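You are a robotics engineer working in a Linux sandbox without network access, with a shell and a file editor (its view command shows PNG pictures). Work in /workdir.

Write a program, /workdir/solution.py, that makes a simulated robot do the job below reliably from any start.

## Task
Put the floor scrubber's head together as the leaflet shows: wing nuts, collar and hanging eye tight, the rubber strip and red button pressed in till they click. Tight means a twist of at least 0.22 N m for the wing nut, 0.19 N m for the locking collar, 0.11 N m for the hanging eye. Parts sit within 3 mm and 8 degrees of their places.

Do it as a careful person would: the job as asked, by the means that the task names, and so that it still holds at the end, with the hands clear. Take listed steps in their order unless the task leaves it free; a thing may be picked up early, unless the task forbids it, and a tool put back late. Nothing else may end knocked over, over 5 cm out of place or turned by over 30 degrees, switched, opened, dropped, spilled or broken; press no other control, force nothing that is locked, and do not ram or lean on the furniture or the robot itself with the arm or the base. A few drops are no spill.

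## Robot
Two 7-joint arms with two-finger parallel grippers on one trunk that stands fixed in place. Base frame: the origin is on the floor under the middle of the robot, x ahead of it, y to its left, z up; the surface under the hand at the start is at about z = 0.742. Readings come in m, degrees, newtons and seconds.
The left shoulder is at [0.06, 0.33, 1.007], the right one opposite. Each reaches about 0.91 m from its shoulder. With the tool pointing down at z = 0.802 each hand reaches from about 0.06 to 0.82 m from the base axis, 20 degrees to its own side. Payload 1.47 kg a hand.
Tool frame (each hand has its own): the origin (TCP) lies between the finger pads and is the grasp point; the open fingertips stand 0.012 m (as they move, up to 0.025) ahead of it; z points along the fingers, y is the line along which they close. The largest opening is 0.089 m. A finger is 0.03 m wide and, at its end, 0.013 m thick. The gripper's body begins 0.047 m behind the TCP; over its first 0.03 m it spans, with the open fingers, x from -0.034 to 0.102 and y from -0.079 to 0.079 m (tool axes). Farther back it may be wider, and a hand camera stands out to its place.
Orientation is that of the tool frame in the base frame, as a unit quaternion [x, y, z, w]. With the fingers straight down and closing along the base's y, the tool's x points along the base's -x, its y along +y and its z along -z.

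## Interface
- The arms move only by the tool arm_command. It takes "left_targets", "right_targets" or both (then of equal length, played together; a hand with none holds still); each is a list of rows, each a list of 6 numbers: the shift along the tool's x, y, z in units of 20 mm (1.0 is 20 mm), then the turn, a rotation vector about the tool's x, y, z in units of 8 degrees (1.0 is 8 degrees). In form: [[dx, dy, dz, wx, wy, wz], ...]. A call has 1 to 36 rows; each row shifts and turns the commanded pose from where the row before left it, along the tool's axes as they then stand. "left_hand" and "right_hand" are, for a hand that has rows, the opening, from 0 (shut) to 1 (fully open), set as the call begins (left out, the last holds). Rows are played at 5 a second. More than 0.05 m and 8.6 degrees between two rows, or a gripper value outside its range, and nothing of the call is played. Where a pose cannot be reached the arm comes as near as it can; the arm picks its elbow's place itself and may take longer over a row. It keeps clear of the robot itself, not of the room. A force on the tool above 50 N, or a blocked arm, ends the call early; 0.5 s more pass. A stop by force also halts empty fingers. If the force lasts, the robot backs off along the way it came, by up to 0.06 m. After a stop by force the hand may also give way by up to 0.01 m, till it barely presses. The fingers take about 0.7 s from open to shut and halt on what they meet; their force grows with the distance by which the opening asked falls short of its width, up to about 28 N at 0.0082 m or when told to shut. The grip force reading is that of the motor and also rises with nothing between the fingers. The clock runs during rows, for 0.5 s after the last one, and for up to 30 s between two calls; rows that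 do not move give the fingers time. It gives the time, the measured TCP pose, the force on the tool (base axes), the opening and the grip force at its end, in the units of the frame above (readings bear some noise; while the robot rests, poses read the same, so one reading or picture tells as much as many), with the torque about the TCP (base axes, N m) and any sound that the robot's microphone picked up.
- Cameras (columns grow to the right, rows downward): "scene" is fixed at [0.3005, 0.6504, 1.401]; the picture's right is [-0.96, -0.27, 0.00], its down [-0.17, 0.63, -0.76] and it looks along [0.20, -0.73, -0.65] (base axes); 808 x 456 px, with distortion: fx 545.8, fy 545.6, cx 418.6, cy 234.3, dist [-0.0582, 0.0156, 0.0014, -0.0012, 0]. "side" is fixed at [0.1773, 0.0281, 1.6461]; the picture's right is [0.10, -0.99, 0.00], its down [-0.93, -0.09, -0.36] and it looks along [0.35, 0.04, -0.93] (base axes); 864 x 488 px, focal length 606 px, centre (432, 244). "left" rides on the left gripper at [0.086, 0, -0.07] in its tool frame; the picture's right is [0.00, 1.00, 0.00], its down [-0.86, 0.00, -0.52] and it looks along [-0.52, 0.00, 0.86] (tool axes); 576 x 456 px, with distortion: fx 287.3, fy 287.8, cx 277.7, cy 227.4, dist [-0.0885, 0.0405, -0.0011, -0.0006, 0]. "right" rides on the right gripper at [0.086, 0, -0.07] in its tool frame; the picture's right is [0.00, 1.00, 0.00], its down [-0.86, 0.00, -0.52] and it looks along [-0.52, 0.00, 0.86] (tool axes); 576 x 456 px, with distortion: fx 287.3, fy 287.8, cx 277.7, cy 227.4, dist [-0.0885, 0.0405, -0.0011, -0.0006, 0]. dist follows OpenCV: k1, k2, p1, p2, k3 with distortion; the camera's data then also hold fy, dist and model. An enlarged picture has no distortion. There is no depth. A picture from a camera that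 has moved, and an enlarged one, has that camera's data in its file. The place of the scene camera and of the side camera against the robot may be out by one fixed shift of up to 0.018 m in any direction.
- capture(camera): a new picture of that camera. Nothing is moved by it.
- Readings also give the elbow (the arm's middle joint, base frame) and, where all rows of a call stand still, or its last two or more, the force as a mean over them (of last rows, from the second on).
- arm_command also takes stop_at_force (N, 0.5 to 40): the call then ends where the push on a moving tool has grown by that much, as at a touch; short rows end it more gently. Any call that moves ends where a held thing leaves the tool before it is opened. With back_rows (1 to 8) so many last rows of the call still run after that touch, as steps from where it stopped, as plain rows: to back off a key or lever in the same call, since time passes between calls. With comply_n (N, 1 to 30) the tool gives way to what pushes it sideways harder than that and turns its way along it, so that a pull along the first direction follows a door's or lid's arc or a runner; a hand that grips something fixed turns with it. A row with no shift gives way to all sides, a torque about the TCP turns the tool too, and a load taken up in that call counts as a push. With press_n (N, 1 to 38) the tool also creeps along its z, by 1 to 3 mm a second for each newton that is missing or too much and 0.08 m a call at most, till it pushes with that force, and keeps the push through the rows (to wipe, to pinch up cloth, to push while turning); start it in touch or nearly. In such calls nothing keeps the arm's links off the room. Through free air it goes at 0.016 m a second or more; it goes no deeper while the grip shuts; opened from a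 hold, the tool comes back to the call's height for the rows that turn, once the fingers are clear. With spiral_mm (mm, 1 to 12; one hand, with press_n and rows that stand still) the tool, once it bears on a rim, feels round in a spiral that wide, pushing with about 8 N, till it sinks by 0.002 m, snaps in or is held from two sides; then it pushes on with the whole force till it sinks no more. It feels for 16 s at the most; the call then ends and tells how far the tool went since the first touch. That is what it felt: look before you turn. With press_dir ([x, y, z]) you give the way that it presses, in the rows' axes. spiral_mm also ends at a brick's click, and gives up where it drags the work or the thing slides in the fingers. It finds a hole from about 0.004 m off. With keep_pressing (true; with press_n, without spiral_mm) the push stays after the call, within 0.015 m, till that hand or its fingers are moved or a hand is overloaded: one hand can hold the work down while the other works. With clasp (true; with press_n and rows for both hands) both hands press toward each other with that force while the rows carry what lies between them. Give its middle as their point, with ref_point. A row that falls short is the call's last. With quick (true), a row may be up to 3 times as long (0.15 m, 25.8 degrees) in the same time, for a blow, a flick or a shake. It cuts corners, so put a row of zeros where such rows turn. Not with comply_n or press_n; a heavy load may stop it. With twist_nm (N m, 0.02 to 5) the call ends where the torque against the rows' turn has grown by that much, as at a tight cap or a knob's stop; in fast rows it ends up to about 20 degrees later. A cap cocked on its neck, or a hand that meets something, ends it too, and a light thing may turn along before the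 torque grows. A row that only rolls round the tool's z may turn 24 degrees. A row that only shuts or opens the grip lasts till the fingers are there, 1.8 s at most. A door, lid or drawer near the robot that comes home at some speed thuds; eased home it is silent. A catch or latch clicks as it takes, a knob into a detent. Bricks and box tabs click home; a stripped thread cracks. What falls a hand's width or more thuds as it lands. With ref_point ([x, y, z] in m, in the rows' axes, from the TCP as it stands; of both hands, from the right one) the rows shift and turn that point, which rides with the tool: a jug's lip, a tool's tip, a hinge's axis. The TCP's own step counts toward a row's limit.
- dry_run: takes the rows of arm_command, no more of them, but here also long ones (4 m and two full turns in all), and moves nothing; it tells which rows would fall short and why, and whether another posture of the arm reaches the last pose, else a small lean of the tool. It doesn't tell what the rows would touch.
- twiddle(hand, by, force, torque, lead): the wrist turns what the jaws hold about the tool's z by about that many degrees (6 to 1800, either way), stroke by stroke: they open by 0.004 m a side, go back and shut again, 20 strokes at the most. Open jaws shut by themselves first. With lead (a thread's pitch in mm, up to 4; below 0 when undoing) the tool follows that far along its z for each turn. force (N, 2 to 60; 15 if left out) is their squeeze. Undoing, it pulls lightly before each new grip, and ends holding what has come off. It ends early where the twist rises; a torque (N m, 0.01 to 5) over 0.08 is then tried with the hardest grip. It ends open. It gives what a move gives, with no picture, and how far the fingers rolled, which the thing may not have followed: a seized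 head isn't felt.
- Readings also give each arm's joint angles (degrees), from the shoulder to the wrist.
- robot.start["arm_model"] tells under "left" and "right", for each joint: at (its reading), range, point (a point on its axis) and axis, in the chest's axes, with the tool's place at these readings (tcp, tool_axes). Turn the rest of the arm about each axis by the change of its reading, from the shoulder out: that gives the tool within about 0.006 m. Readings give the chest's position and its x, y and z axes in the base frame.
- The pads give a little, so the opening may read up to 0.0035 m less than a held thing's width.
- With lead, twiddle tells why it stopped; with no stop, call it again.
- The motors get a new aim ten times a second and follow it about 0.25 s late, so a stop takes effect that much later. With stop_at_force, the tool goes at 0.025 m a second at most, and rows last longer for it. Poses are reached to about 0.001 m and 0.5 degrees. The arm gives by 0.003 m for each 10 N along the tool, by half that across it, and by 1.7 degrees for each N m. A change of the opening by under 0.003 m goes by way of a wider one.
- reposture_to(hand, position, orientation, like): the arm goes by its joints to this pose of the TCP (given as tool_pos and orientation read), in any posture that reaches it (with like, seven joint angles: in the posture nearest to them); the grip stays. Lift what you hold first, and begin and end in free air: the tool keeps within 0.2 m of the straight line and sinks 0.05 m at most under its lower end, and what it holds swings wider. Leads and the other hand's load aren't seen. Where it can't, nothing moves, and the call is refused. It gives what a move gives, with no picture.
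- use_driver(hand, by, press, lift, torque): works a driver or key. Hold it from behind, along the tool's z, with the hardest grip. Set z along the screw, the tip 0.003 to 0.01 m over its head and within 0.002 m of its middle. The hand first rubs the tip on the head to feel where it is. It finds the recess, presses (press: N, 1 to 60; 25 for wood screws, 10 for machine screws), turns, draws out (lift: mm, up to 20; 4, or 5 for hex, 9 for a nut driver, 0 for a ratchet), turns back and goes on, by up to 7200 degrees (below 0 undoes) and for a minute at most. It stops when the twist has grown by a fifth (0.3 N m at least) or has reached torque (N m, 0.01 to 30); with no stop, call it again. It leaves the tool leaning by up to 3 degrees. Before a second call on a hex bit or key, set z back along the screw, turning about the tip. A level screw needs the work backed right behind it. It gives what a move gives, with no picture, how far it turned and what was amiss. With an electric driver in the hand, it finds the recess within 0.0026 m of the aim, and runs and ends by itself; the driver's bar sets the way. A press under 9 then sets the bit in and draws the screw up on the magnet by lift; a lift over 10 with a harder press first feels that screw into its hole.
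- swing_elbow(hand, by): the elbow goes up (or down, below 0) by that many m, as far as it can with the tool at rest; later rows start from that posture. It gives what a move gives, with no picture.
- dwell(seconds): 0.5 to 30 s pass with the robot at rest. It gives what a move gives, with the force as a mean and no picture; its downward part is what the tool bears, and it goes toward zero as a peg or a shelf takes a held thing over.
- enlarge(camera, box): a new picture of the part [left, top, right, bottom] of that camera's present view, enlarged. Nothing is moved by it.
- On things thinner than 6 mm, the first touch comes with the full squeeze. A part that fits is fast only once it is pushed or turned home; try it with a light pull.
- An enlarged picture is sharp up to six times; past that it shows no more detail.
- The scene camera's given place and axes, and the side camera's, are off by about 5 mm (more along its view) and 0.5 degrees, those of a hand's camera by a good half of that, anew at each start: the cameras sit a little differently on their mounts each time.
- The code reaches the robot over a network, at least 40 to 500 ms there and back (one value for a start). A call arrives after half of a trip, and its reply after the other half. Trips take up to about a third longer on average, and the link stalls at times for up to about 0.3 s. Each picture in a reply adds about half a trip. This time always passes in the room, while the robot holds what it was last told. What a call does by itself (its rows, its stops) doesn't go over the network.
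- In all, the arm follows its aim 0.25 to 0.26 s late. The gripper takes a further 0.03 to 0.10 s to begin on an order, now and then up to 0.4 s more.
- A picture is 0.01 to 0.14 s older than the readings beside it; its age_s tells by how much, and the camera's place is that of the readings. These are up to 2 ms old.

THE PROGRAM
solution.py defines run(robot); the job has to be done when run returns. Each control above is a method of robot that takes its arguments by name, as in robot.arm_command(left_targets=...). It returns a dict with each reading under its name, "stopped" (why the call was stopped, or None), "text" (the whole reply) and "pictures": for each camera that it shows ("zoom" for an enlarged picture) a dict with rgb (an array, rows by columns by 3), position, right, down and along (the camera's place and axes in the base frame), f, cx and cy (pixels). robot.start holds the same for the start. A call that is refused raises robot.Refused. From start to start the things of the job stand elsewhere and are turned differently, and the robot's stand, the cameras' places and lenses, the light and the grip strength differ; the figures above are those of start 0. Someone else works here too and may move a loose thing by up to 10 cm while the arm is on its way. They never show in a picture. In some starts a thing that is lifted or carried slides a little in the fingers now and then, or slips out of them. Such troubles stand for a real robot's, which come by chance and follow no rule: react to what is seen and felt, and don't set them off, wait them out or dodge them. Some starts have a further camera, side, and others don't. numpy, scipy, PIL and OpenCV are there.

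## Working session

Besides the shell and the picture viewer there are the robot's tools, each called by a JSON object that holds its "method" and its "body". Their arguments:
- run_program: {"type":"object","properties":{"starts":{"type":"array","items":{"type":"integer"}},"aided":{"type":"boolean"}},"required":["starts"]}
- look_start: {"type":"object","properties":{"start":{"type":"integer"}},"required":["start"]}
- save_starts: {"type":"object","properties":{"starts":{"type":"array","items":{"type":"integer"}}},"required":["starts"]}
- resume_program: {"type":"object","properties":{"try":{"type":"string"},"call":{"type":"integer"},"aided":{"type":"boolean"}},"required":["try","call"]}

Start 0 reads:
t: 0.0
left_tool_pos: [0.4167, 0.2017, 1.0387]
left_orientation: [0.0, 1.0, 0.0, 0.0]
left_ft_force: [0.2, 0.5, -0.1]
left_moment: [0.0, 0.0, 0.0]
left_gripper_width: 0.0886
left_finger_force: 0.0
left_joint angles: [38.4, -20.2, -15.8, 124.5, -5.6, 75.1, -155.0]
left_elbow: [0.0258, 0.3767, 1.2985]
right_tool_pos: [0.4299, -0.1718, 1.0784]
right_orientation: [0.0, 1.0, 0.0, 0.001]
right_ft_force: [-0.1, -0.7, 0.0]
right_moment: [-0.03, 0.02, 0.02]
right_gripper_width: 0.0888
right_finger_force: 0.0
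right_joint angles: [84.0, -25.1, -48.6, 113.4, -18.7, 84.1, -139.8]
right_elbow: [0.0903, -0.4227, 1.2852]
chest position: [0.0002, 0.0001, 1.0072]
chest axes: [[1.0, 0.0004, 0.0], [-0.0004, 1.0, 0.0], [0.0, 0.0, 1.0]]
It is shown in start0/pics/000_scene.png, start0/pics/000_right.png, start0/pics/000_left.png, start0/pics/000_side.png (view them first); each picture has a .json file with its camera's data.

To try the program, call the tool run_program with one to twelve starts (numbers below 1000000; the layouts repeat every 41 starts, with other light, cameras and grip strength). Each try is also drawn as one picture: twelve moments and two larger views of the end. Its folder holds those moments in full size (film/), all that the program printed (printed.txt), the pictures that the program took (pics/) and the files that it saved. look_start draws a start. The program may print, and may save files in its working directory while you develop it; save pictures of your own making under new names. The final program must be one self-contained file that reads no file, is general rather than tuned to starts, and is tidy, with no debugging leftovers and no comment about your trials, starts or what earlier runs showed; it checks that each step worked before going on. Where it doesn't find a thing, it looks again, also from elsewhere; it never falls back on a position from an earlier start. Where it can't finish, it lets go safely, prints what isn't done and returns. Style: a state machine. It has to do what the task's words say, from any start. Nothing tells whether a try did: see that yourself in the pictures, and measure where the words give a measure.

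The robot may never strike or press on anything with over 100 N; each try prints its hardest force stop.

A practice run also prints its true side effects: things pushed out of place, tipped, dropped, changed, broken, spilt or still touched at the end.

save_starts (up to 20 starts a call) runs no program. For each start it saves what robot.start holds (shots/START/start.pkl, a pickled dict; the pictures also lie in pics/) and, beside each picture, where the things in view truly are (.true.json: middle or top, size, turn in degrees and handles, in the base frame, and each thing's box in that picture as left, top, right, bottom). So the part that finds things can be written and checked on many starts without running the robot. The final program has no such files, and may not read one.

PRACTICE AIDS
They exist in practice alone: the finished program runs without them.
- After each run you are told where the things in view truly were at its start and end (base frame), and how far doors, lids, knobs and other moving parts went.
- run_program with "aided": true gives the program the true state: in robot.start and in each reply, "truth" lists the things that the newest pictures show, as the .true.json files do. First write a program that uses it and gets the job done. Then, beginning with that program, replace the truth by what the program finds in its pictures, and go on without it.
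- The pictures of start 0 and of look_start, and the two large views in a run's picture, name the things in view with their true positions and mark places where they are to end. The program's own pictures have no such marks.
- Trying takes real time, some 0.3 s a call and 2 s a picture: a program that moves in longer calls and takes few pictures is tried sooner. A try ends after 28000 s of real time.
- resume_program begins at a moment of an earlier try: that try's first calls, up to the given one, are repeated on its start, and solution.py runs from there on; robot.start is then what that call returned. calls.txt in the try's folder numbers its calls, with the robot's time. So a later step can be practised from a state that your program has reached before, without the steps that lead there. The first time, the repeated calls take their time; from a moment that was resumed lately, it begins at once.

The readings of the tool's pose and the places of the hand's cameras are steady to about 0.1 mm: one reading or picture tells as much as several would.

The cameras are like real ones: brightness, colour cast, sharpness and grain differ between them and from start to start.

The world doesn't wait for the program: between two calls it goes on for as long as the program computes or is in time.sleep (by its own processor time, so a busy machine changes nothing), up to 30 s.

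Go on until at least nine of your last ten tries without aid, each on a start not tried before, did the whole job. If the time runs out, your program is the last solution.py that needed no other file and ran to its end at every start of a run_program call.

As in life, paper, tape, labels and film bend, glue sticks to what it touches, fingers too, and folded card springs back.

```bash
cd /workdir; ls -laR . | head -50; cat start0/pics/*.json; nproc; free -g; python3 -c "import cv2, scipy, numpy; print(cv2.__version__, scipy.__version__, numpy.__version__)"
```

```text
.:
total 16
drwxr-xr-x  4 agent agent 4096 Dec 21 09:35 .
drwxr-xr-x 22 root  root  4096 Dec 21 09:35 ..
drwxr-xr-x  2 agent agent 4096 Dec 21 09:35 pics
drwxr-xr-x  3 agent agent 4096 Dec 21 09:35 start0

./pics:
total 8
drwxr-xr-x 2 agent agent 4096 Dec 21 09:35 .
drwxr-xr-x 4 agent agent 4096 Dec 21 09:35 ..

./start0:
total 12
drwxr-xr-x 3 agent agent 4096 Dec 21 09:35 .
drwxr-xr-x 4 agent agent 4096 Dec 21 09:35 ..
drwxr-xr-x 2 agent agent 4096 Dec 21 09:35 pics

./start0/pics:
total 1744
drwxr-xr-x 2 agent agent   4096 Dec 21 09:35 .
drwxr-xr-x 3 agent agent   4096 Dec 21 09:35 ..
-rw-r--r-- 1 agent agent    275 Jan  1  1970 000_left.json
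-rw-r--r-- 1 agent agent 345726 Jan  1  1970 000_left.png
-rw-r--r-- 1 agent agent    276 Jan  1  1970 000_right.json
-rw-r--r-- 1 agent agent 342926 Jan  1  1970 000_right.png
-rw-r--r-- 1 agent agent    277 Jan  1  1970 000_scene.json
-rw-r--r-- 1 agent agent 515198 Jan  1  1970 000_scene.png
-rw-r--r-- 1 agent agent    198 Jan  1  1970 000_side.json
-rw-r--r-- 1 agent agent 552452 Jan  1  1970 000_side.png
{"position": [0.3301, 0.2023, 1.1091], "right": [-0.0013, 1.0, 0.0009], "down": [0.8556, 0.0006, 0.5176], "along": [0.5176, 0.0015, -0.8556], "f": 287.3, "cx": 277.7, "cy": 227.4, "fy": 287.8, "dist": [-0.0885, 0.0405, -0.0011, -0.0006, 0], "model": "radial", "age_s": 0.114}{"position": [0.3428, -0.1707, 1.1476], "right": [-0.0008, 1.0, 0.0006], "down": [0.8551, 0.0003, 0.5185], "along": [0.5185, 0.0009, -0.8551], "f": 287.3, "cx": 277.7, "cy": 227.4, "fy": 287.8, "dist": [-0.0885, 0.0405, -0.0011, -0.0006, 0], "model": "radial", "age_s": 0.138}{"position": [0.3005, 0.6504, 1.401], "right": [-0.9634, -0.2679, 0.0], "down": [-0.1746, 0.6279, -0.7584], "along": [0.2032, -0.7307, -0.6518], "f": 545.8, "cx": 418.6, "cy": 234.3, "fy": 545.6, "dist": [-0.0582, 0.0156, 0.0014, -0.0012, 0], "model": "radial", "age_s": 0.123}{"position": [0.1773, 0.0281, 1.6461], "right": [0.1016, -0.9948, 0.0], "down": [-0.9294, -0.0949, -0.3566], "along": [0.3547, 0.0362, -0.9343], "f": 606.3, "cx": 432.0, "cy": 244.0, "age_s": 0.126}2
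               total        used        free      shared  buff/cache   available
Mem:               3           0           3           0           0           3
Swap:              0           0           0
4.12.0 1.16.1 2.3.5
```

View /workdir/start0/pics/000_scene.png

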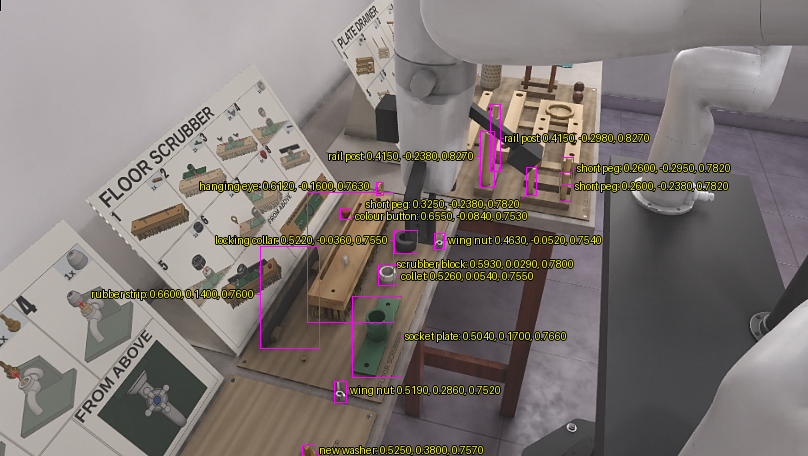

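View /workdir/start0/pics/000_side.png

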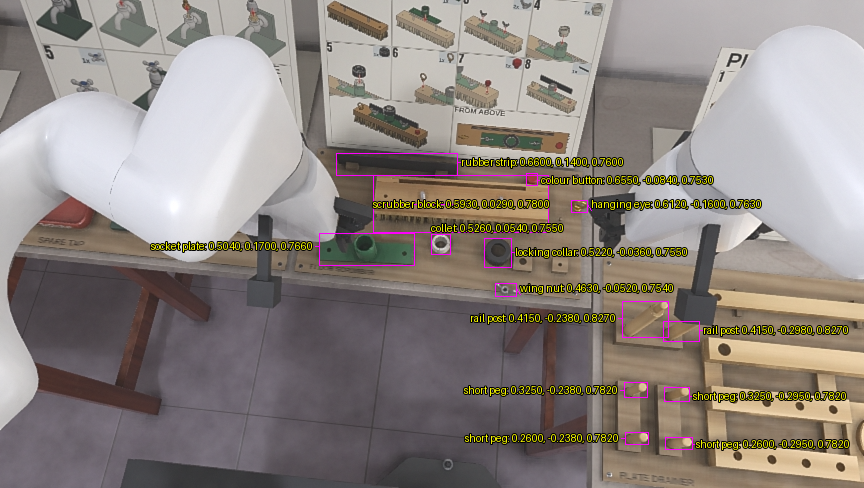

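View /workdir/start0/pics/000_left.png

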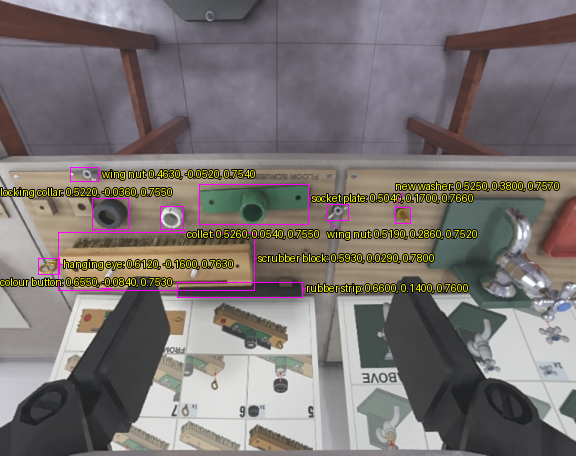

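View /workdir/start0/pics/000_right.png

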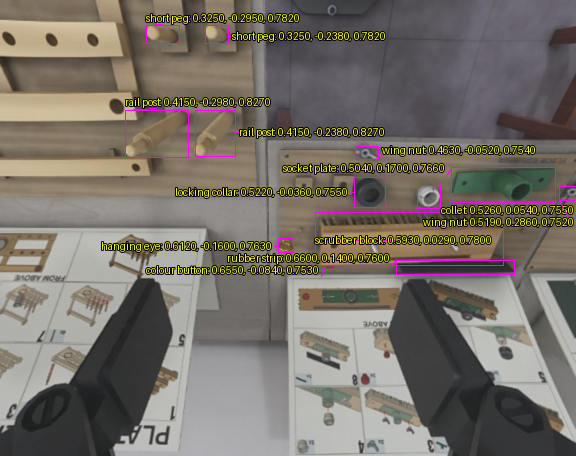

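{"method": "save_starts", "body": {"starts": [0,1,2,3,4,5,6,7,8,9,10,11,12,13,14,15,16,17,18,19]}}

```text
shots/0: start.pkl, pics/000_scene.true.json, pics/000_right.true.json, pics/000_left.true.json, pics/000_side.true.json
shots/1: start.pkl, pics/000_scene.true.json, pics/000_right.true.json, pics/000_left.true.json, pics/000_side.true.json
shots/2: start.pkl, pics/000_scene.true.json, pics/000_right.true.json, pics/000_left.true.json, pics/000_side.true.json
shots/3: start.pkl, pics/000_scene.true.json, pics/000_right.true.json, pics/000_left.true.json, pics/000_side.true.json
shots/4: start.pkl, pics/000_scene.true.json, pics/000_right.true.json, pics/000_left.true.json, pics/000_side.true.json
shots/5: start.pkl, pics/000_scene.true.json, pics/000_right.true.json, pics/000_left.true.json, pics/000_side.true.json
shots/6: start.pkl, pics/000_scene.true.json, pics/000_right.true.json, pics/000_left.true.json, pics/000_side.true.json
shots/7: start.pkl, pics/000_scene.true.json, pics/000_right.true.json, pics/000_left.true.json, pics/000_side.true.json
shots/8: start.pkl, pics/000_scene.true.json, pics/000_right.true.json, pics/000_left.true.json, pics/000_side.true.json
shots/9: start.pkl, pics/000_scene.true.json, pics/000_right.true.json, pics/000_left.true.json, pics/000_side.true.json
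shots/10: start.pkl, pics/000_scene.true.json, pics/000_right.true.json, pics/000_left.true.json, pics/000_side.true.json
shots/11: start.pkl, pics/000_scene.true.json, pics/000_right.true.json, pics/000_left.true.json, pics/000_side.true.json
shots/12: start.pkl, pics/000_scene.true.json, pics/000_right.true.json, pics/000_left.true.json, pics/000_side.true.json
shots/13: start.pkl, pics/000_scene.true.json, pics/000_right.true.json, pics/000_left.true.json, pics/000_side.true.json
shots/14: start.pkl, pics/000_scene.true.json, pics/000_right.true.json, pics/000_left.true.json, pics/000_side.true.json
shots/15: start.pkl, pics/000_scene.true.json, pics/000_right.true.json, pics/000_left.true.json, pics/000_side.true.json
shots/16: start.pkl, pics/000_scene.true.json, pics/000_right.true.json, pics/000_left.true.json, pics/000_side.true.json
shots/17: start.pkl, pics/000_scene.true.json, pics/000_right.true.json, pics/000_left.true.json, pics/000_side.true.json
shots/18: start.pkl, pics/000_scene.true.json, pics/000_right.true.json, pics/000_left.true.json, pics/000_side.true.json
shots/19: start.pkl, pics/000_scene.true.json, pics/000_right.true.json, pics/000_left.true.json, pics/000_side.true.json
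```

{"method": "look_start", "body": {"start": 1}}

```text
t: 0.0
left_tool_pos: [0.4295, 0.1726, 1.0232]
left_orientation: [0.0, 1.0, 0.0, 0.001]
left_ft_force: [1.1, 0.6, 0.3]
left_moment: [0.0, -0.01, 0.02]
left_gripper_width: 0.0888
left_finger_force: 0.0
left_joint angles: [71.1, -20.7, -41.5, 122.7, -14.2, 73.4, -144.4]
left_elbow: [0.0735, 0.4043, 1.296]
right_tool_pos: [0.4791, -0.1299, 1.0492]
right_orientation: [0.0, 1.0, 0.0, 0.0]
right_ft_force: [0.5, -0.3, 0.4]
right_moment: [0.01, -0.02, 0.0]
right_gripper_width: 0.0889
right_finger_force: 0.1
right_joint angles: [21.3, -3.0, 4.1, 106.8, 0.2, 76.2, -154.7]
right_elbow: [0.0927, -0.3136, 1.3031]
chest position: [0.0001, 0.0, 1.007]
chest axes: [[1.0, 0.0, 0.0], [0.0, 1.0, 0.0], [0.0, 0.0, 1.0]]
pictures: runs/002_start1/pics/000_scene.png, runs/002_start1/pics/000_right.png, runs/002_start1/pics/000_left.png, runs/002_start1/pics/000_side.png
```

```bash
cd /workdir; ls shots/0 shots/0/pics; cat shots/0/pics/000_side.true.json | python3 -m json.tool | head -400; python3 -c "
import pickle
d=pickle.load(open('shots/0/start.pkl','rb'))
for k,v in d.items():
    if k=='pictures':
        for c,p in v.items(): print(c,{a:(b if a!='rgb' else b.shape) for a,b in p.items()})
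    else: print(k,':',v)
"
```

```text
shots/0:
pics
start.pkl

shots/0/pics:
000_left.json
000_left.png
000_left.true.json
000_right.json
000_right.png
000_right.true.json
000_scene.json
000_scene.png
000_scene.true.json
000_side.json
000_side.png
000_side.true.json
{
    "time_s": 0.0,
    "things": [
        {
            "name": "scrubber block",
            "centre": [
                0.593,
                0.029,
                0.78
            ],
            "size": [
                0.27,
                0.058,
                0.072
            ],
            "yaw": -88.0,
            "tilt": 0,
            "foot_top_z": [
                0.744,
                0.816
            ],
            "box": [
                373,
                175,
                548,
                232
            ]
        },
        {
            "name": "socket plate",
            "centre": [
                0.504,
                0.17,
                0.766
            ],
            "size": [
                0.148,
                0.034,
                0.044
            ],
            "yaw": -87.0,
            "tilt": 0,
            "foot_top_z": [
                0.744,
                0.788
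            ],
            "box": [
                319,
                233,
                414,
                265
            ]
        },
        {
            "name": "collet",
            "centre": [
                0.526,
                0.054,
                0.755
            ],
            "size": [
                0.03,
                0.03,
                0.021
            ],
            "yaw": -95.0,
            "tilt": 0,
            "foot_top_z": [
                0.744,
                0.765
            ],
            "box": [
                431,
                234,
                450,
                254
            ]
        },
        {
            "name": "wing nut",
            "centre": [
                0.519,
                0.286,
                0.752
            ],
            "size": [
                0.034,
                0.014,
                0.02
            ],
            "yaw": 131.0,
            "tilt": 22,
            "foot_top_z": [
                0.737,
                0.767
            ]
        },
        {
            "name": "wing nut",
            "centre": [
                0.463,
                -0.052,
                0.754
            ],
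            "size": [
                0.034,
                0.014,
                0.02
            ],
            "yaw": -107.0,
            "tilt": 0,
            "foot_top_z": [
                0.744,
                0.764
            ],
            "box": [
                495,
                283,
                516,
                296
            ]
        },
        {
            "name": "locking collar",
            "centre": [
                0.522,
                -0.036,
                0.755
            ],
            "size": [
                0.04,
                0.04,
                0.022
            ],
            "yaw": -93.0,
            "tilt": 0,
            "foot_top_z": [
                0.744,
                0.766
            ],
            "box": [
                484,
                238,
                511,
                267
            ]
        },
        {
            "name": "rubber strip",
            "centre": [
                0.66,
                0.14,
                0.76
            ],
            "size": [
                0.2,
                0.006,
                0.032
            ],
            "yaw": -90.0,
            "tilt": 0,
            "foot_top_z": [
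                0.744,
                0.776
            ],
            "box": [
                336,
                153,
                457,
                175
            ]
        },
        {
            "name": "colour button",
            "centre": [
                0.655,
                -0.084,
                0.753
            ],
            "size": [
                0.018,
                0.018,
                0.018
            ],
            "yaw": 175.0,
            "tilt": 0,
            "foot_top_z": [
                0.744,
                0.762
            ],
            "box": [
                526,
                173,
                537,
                185
            ]
        },
        {
            "name": "hanging eye",
            "centre": [
                0.612,
                -0.16,
                0.763
            ],
            "size": [
                0.027,
                0.012,
                0.037
            ],
            "yaw": -98.0,
            "tilt": 0,
            "foot_top_z": [
                0.744,
                0.781
            ],
            "box": [
                571,
                200,
                587,
                212
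            ]
        },
        {
            "name": "rail post",
            "centre": [
                0.415,
                -0.238,
                0.827
            ],
            "size": [
                0.018,
                0.018,
                0.166
            ],
            "yaw": -90.0,
            "tilt": 0,
            "foot_top_z": [
                0.744,
                0.91
            ],
            "box": [
                622,
                301,
                668,
                337
            ]
        },
        {
            "name": "rail post",
            "centre": [
                0.415,
                -0.298,
                0.827
            ],
            "size": [
                0.018,
                0.018,
                0.166
            ],
            "yaw": -90.0,
            "tilt": 0,
            "foot_top_z": [
                0.744,
                0.91
            ],
            "box": [
                663,
                321,
                699,
                341
            ]
        },
        {
            "name": "short peg",
            "centre": [
                0.325,
                -0.238,
                0.782
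            ],
            "size": [
                0.012,
                0.012,
                0.076
            ],
            "yaw": -90.0,
            "tilt": 0,
            "foot_top_z": [
                0.744,
                0.82
            ],
            "box": [
                624,
                382,
                647,
                397
            ]
        },
        {
            "name": "short peg",
            "centre": [
                0.325,
                -0.295,
                0.782
            ],
            "size": [
                0.012,
                0.012,
                0.076
            ],
            "yaw": -90.0,
            "tilt": 0,
            "foot_top_z": [
                0.744,
                0.82
            ],
            "box": [
                664,
                387,
                689,
                401
            ]
        },
        {
            "name": "short peg",
            "centre": [
                0.26,
                -0.238,
                0.782
            ],
            "size": [
                0.012,
                0.012,
                0.076
            ],
            "yaw": -90.0,
            "tilt": 0,
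            "foot_top_z": [
                0.744,
                0.82
            ],
            "box": [
                625,
                432,
                648,
                444
            ]
        },
        {
            "name": "new washer",
            "centre": [
                0.525,
                0.38,
                0.757
            ],
            "size": [
                0.017,
                0.017,
                0.027
            ],
            "yaw": -90.0,
            "tilt": 0,
            "foot_top_z": [
                0.744,
                0.771
            ]
        },
        {
            "name": "short peg",
            "centre": [
                0.26,
                -0.295,
                0.782
            ],
            "size": [
                0.012,
                0.012,
                0.076
            ],
            "yaw": -90.0,
            "tilt": 0,
            "foot_top_z": [
                0.744,
                0.82
            ],
            "box": [
                665,
                437,
                692,
                449
            ]
        }
    ]
}
stopped : None
text : t: 0.0
left_tool_pos: [0.4167, 0.2017, 1.0387]
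left_orientation: [0.0, 1.0, 0.0, 0.0]
left_ft_force: [0.2, 0.5, -0.1]
left_moment: [0.0, 0.0, 0.0]
left_gripper_width: 0.0886
left_finger_force: 0.0
left_joint angles: [38.4, -20.2, -15.8, 124.5, -5.6, 75.1, -155.0]
left_elbow: [0.0258, 0.3767, 1.2985]
right_tool_pos: [0.4299, -0.1718, 1.0784]
right_orientation: [0.0, 1.0, 0.0, 0.001]
right_ft_force: [-0.1, -0.7, 0.0]
right_moment: [-0.03, 0.02, 0.02]
right_gripper_width: 0.0888
right_finger_force: 0.0
right_joint angles: [84.0, -25.1, -48.6, 113.4, -18.7, 84.1, -139.8]
right_elbow: [0.0903, -0.4227, 1.2852]
chest position: [0.0002, 0.0001, 1.0072]
chest axes: [[1.0, 0.0004, 0.0], [-0.0004, 1.0, 0.0], [0.0, 0.0, 1.0]]
t : 0.0
left_tool_pos : [0.4167, 0.2017, 1.0387]
left_orientation : [0.0, 1.0, 0.0, 0.0]
left_ft_force : [0.2, 0.5, -0.1]
left_moment : [0.0, 0.0, 0.0]
left_gripper_width : 0.0886
left_finger_force : 0.0
left_joint angles : [38.4, -20.2, -15.8, 124.5, -5.6, 75.1, -155.0]
left_elbow : [0.0258, 0.3767, 1.2985]
right_tool_pos : [0.4299, -0.1718, 1.0784]
right_orientation : [0.0, 1.0, 0.0, 0.001]
right_ft_force : [-0.1, -0.7, 0.0]
right_moment : [-0.03, 0.02, 0.02]
right_gripper_width : 0.0888
right_finger_force : 0.0
right_joint angles : [84.0, -25.1, -48.6, 113.4, -18.7, 84.1, -139.8]
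right_elbow : [0.0903, -0.4227, 1.2852]
chest position : [0.0002, 0.0001, 1.0072]
chest axes : [[1.0, 0.0004, 0.0], [-0.0004, 1.0, 0.0], [0.0, 0.0, 1.0]]
scene {'position': array([0.3005, 0.6504, 1.401 ]), 'right': array([-0.9634, -0.2679,  0.    ]), 'down': array([-0.1746,  0.6279, -0.7584]), 'along': array([ 0.2032, -0.7307, -0.6518]), 'f': 545.8, 'cx': 418.6, 'cy': 234.3, 'fy': 545.6, 'dist': array([-0.0582,  0.0156,  0.0014, -0.0012,  0.    ]), 'model': 'radial', 'age_s': 0.123, 'rgb': (456, 808, 3)}
right {'position': array([ 0.3428, -0.1707,  1.1476]), 'right': array([-8.e-04,  1.e+00,  6.e-04]), 'down': array([8.551e-01, 3.000e-04, 5.185e-01]), 'along': array([ 0.5185,  0.0009, -0.8551]), 'f': 287.3, 'cx': 277.7, 'cy': 227.4, 'fy': 287.8, 'dist': array([-0.0885,  0.0405, -0.0011, -0.0006,  0.    ]), 'model': 'radial', 'age_s': 0.138, 'rgb': (456, 576, 3)}
left {'position': array([0.3301, 0.2023, 1.1091]), 'right': array([-1.3e-03,  1.0e+00,  9.0e-04]), 'down': array([8.556e-01, 6.000e-04, 5.176e-01]), 'along': array([ 0.5176,  0.0015, -0.8556]), 'f': 287.3, 'cx': 277.7, 'cy': 227.4, 'fy': 287.8, 'dist': array([-0.0885,  0.0405, -0.0011, -0.0006,  0.    ]), 'model': 'radial', 'age_s': 0.114, 'rgb': (456, 576, 3)}
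side {'position': array([0.1773, 0.0281, 1.6461]), 'right': array([ 0.1016, -0.9948,  0.    ]), 'down': array([-0.9294, -0.0949, -0.3566]), 'along': array([ 0.3547,  0.0362, -0.9343]), 'f': 606.3, 'cx': 432.0, 'cy': 244.0, 'age_s': 0.126, 'rgb': (488, 864, 3)}
arm_model : {'left': {'at': [38.39, -20.24, -15.8, 124.55, -5.59, 75.06, -155.01], 'range': [[-175.0, 175.0], [-116.0, 118.0], [-175.0, 175.0], [-3.0, 181.0], [-175.0, 175.0], [-95.0, 178.0], [-175.0, 175.0]], 'point': [[0.06, 0.33, 0.0], [0.06, 0.33, 0.0], [-0.0195, 0.393, 0.2749], [0.0266, 0.3747, 0.2924], [0.3478, 0.2335, 0.2786], [0.3478, 0.2335, 0.2786], [0.4167, 0.2014, 0.1816]], 'axis': [[0.0, 0.0, -1.0], [0.621, 0.7838, 0.0], [0.2712, -0.2149, -0.9382], [0.3973, 0.9128, -0.0942], [-0.8759, 0.4079, 0.2578], [0.4221, 0.9065, 0.0], [0.0, 0.0, 1.0]], 'slides': [False, False, False, False, False, False, False], 'tcp': [0.4167, 0.2014, 0.0318], 'tool_axes': [[-1.0, -0.0003, 0.0], [-0.0003, 1.0, 0.0], [0.0, 0.0, -1.0]]}, 'right': {'at': [83.98, -25.14, -48.61, 113.41, -18.73, 84.11, -139.8], 'range': [[-175.0, 175.0], [-116.0, 118.0], [-175.0, 175.0], [-3.0, 181.0], [-175.0, 175.0], [-95.0, 178.0], [-175.0, 175.0]], 'point': [[0.06, -0.33, 0.0], [0.06, -0.33, 0.0], [0.0469, -0.4538, 0.2652], [0.0894, -0.4267, 0.28], [0.3714, -0.221, 0.3181], [0.3714, -0.221, 0.3181], [0.4296, -0.172, 0.2212]], 'axis': [[0.0, 0.0, 1.0], [-0.9945, 0.105, 0.0], [-0.0446, -0.4225, 0.9053], [-0.5863, 0.7448, 0.3187], [0.76, 0.6419, -0.1019], [-0.6453, 0.7639, -0.0008], [0.0011, -0.0001, -1.0]], 'slides': [False, False, False, False, False, False, False], 'tcp': [0.4298, -0.172, 0.0714], 'tool_axes': [[-1.0, 0.0002, -0.0011], [0.0002, 1.0, -0.0001], [0.0011, -0.0001, -1.0]]}}
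```

View /workdir/runs/002_start1/pics/000_side.png

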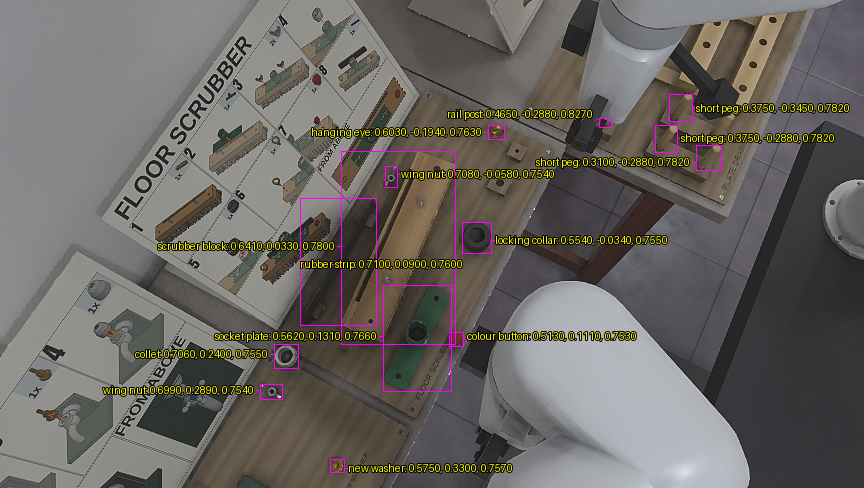

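{"method": "save_starts", "body": {"starts": [20,21,22,23,24,25,26,27,28,29]}}

```text
shots/20: start.pkl, pics/000_scene.true.json, pics/000_right.true.json, pics/000_left.true.json, pics/000_side.true.json
shots/21: start.pkl, pics/000_scene.true.json, pics/000_right.true.json, pics/000_left.true.json, pics/000_side.true.json
shots/22: start.pkl, pics/000_scene.true.json, pics/000_right.true.json, pics/000_left.true.json, pics/000_side.true.json
shots/23: start.pkl, pics/000_scene.true.json, pics/000_right.true.json, pics/000_left.true.json, pics/000_side.true.json
shots/24: start.pkl, pics/000_scene.true.json, pics/000_right.true.json, pics/000_left.true.json, pics/000_side.true.json
shots/25: start.pkl, pics/000_scene.true.json, pics/000_right.true.json, pics/000_left.true.json, pics/000_side.true.json
shots/26: start.pkl, pics/000_scene.true.json, pics/000_right.true.json, pics/000_left.true.json, pics/000_side.true.json
shots/27: start.pkl, pics/000_scene.true.json, pics/000_right.true.json, pics/000_left.true.json, pics/000_side.true.json
shots/28: start.pkl, pics/000_scene.true.json, pics/000_right.true.json, pics/000_left.true.json, pics/000_side.true.json
shots/29: start.pkl, pics/000_scene.true.json, pics/000_right.true.json, pics/000_left.true.json, pics/000_side.true.json
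```

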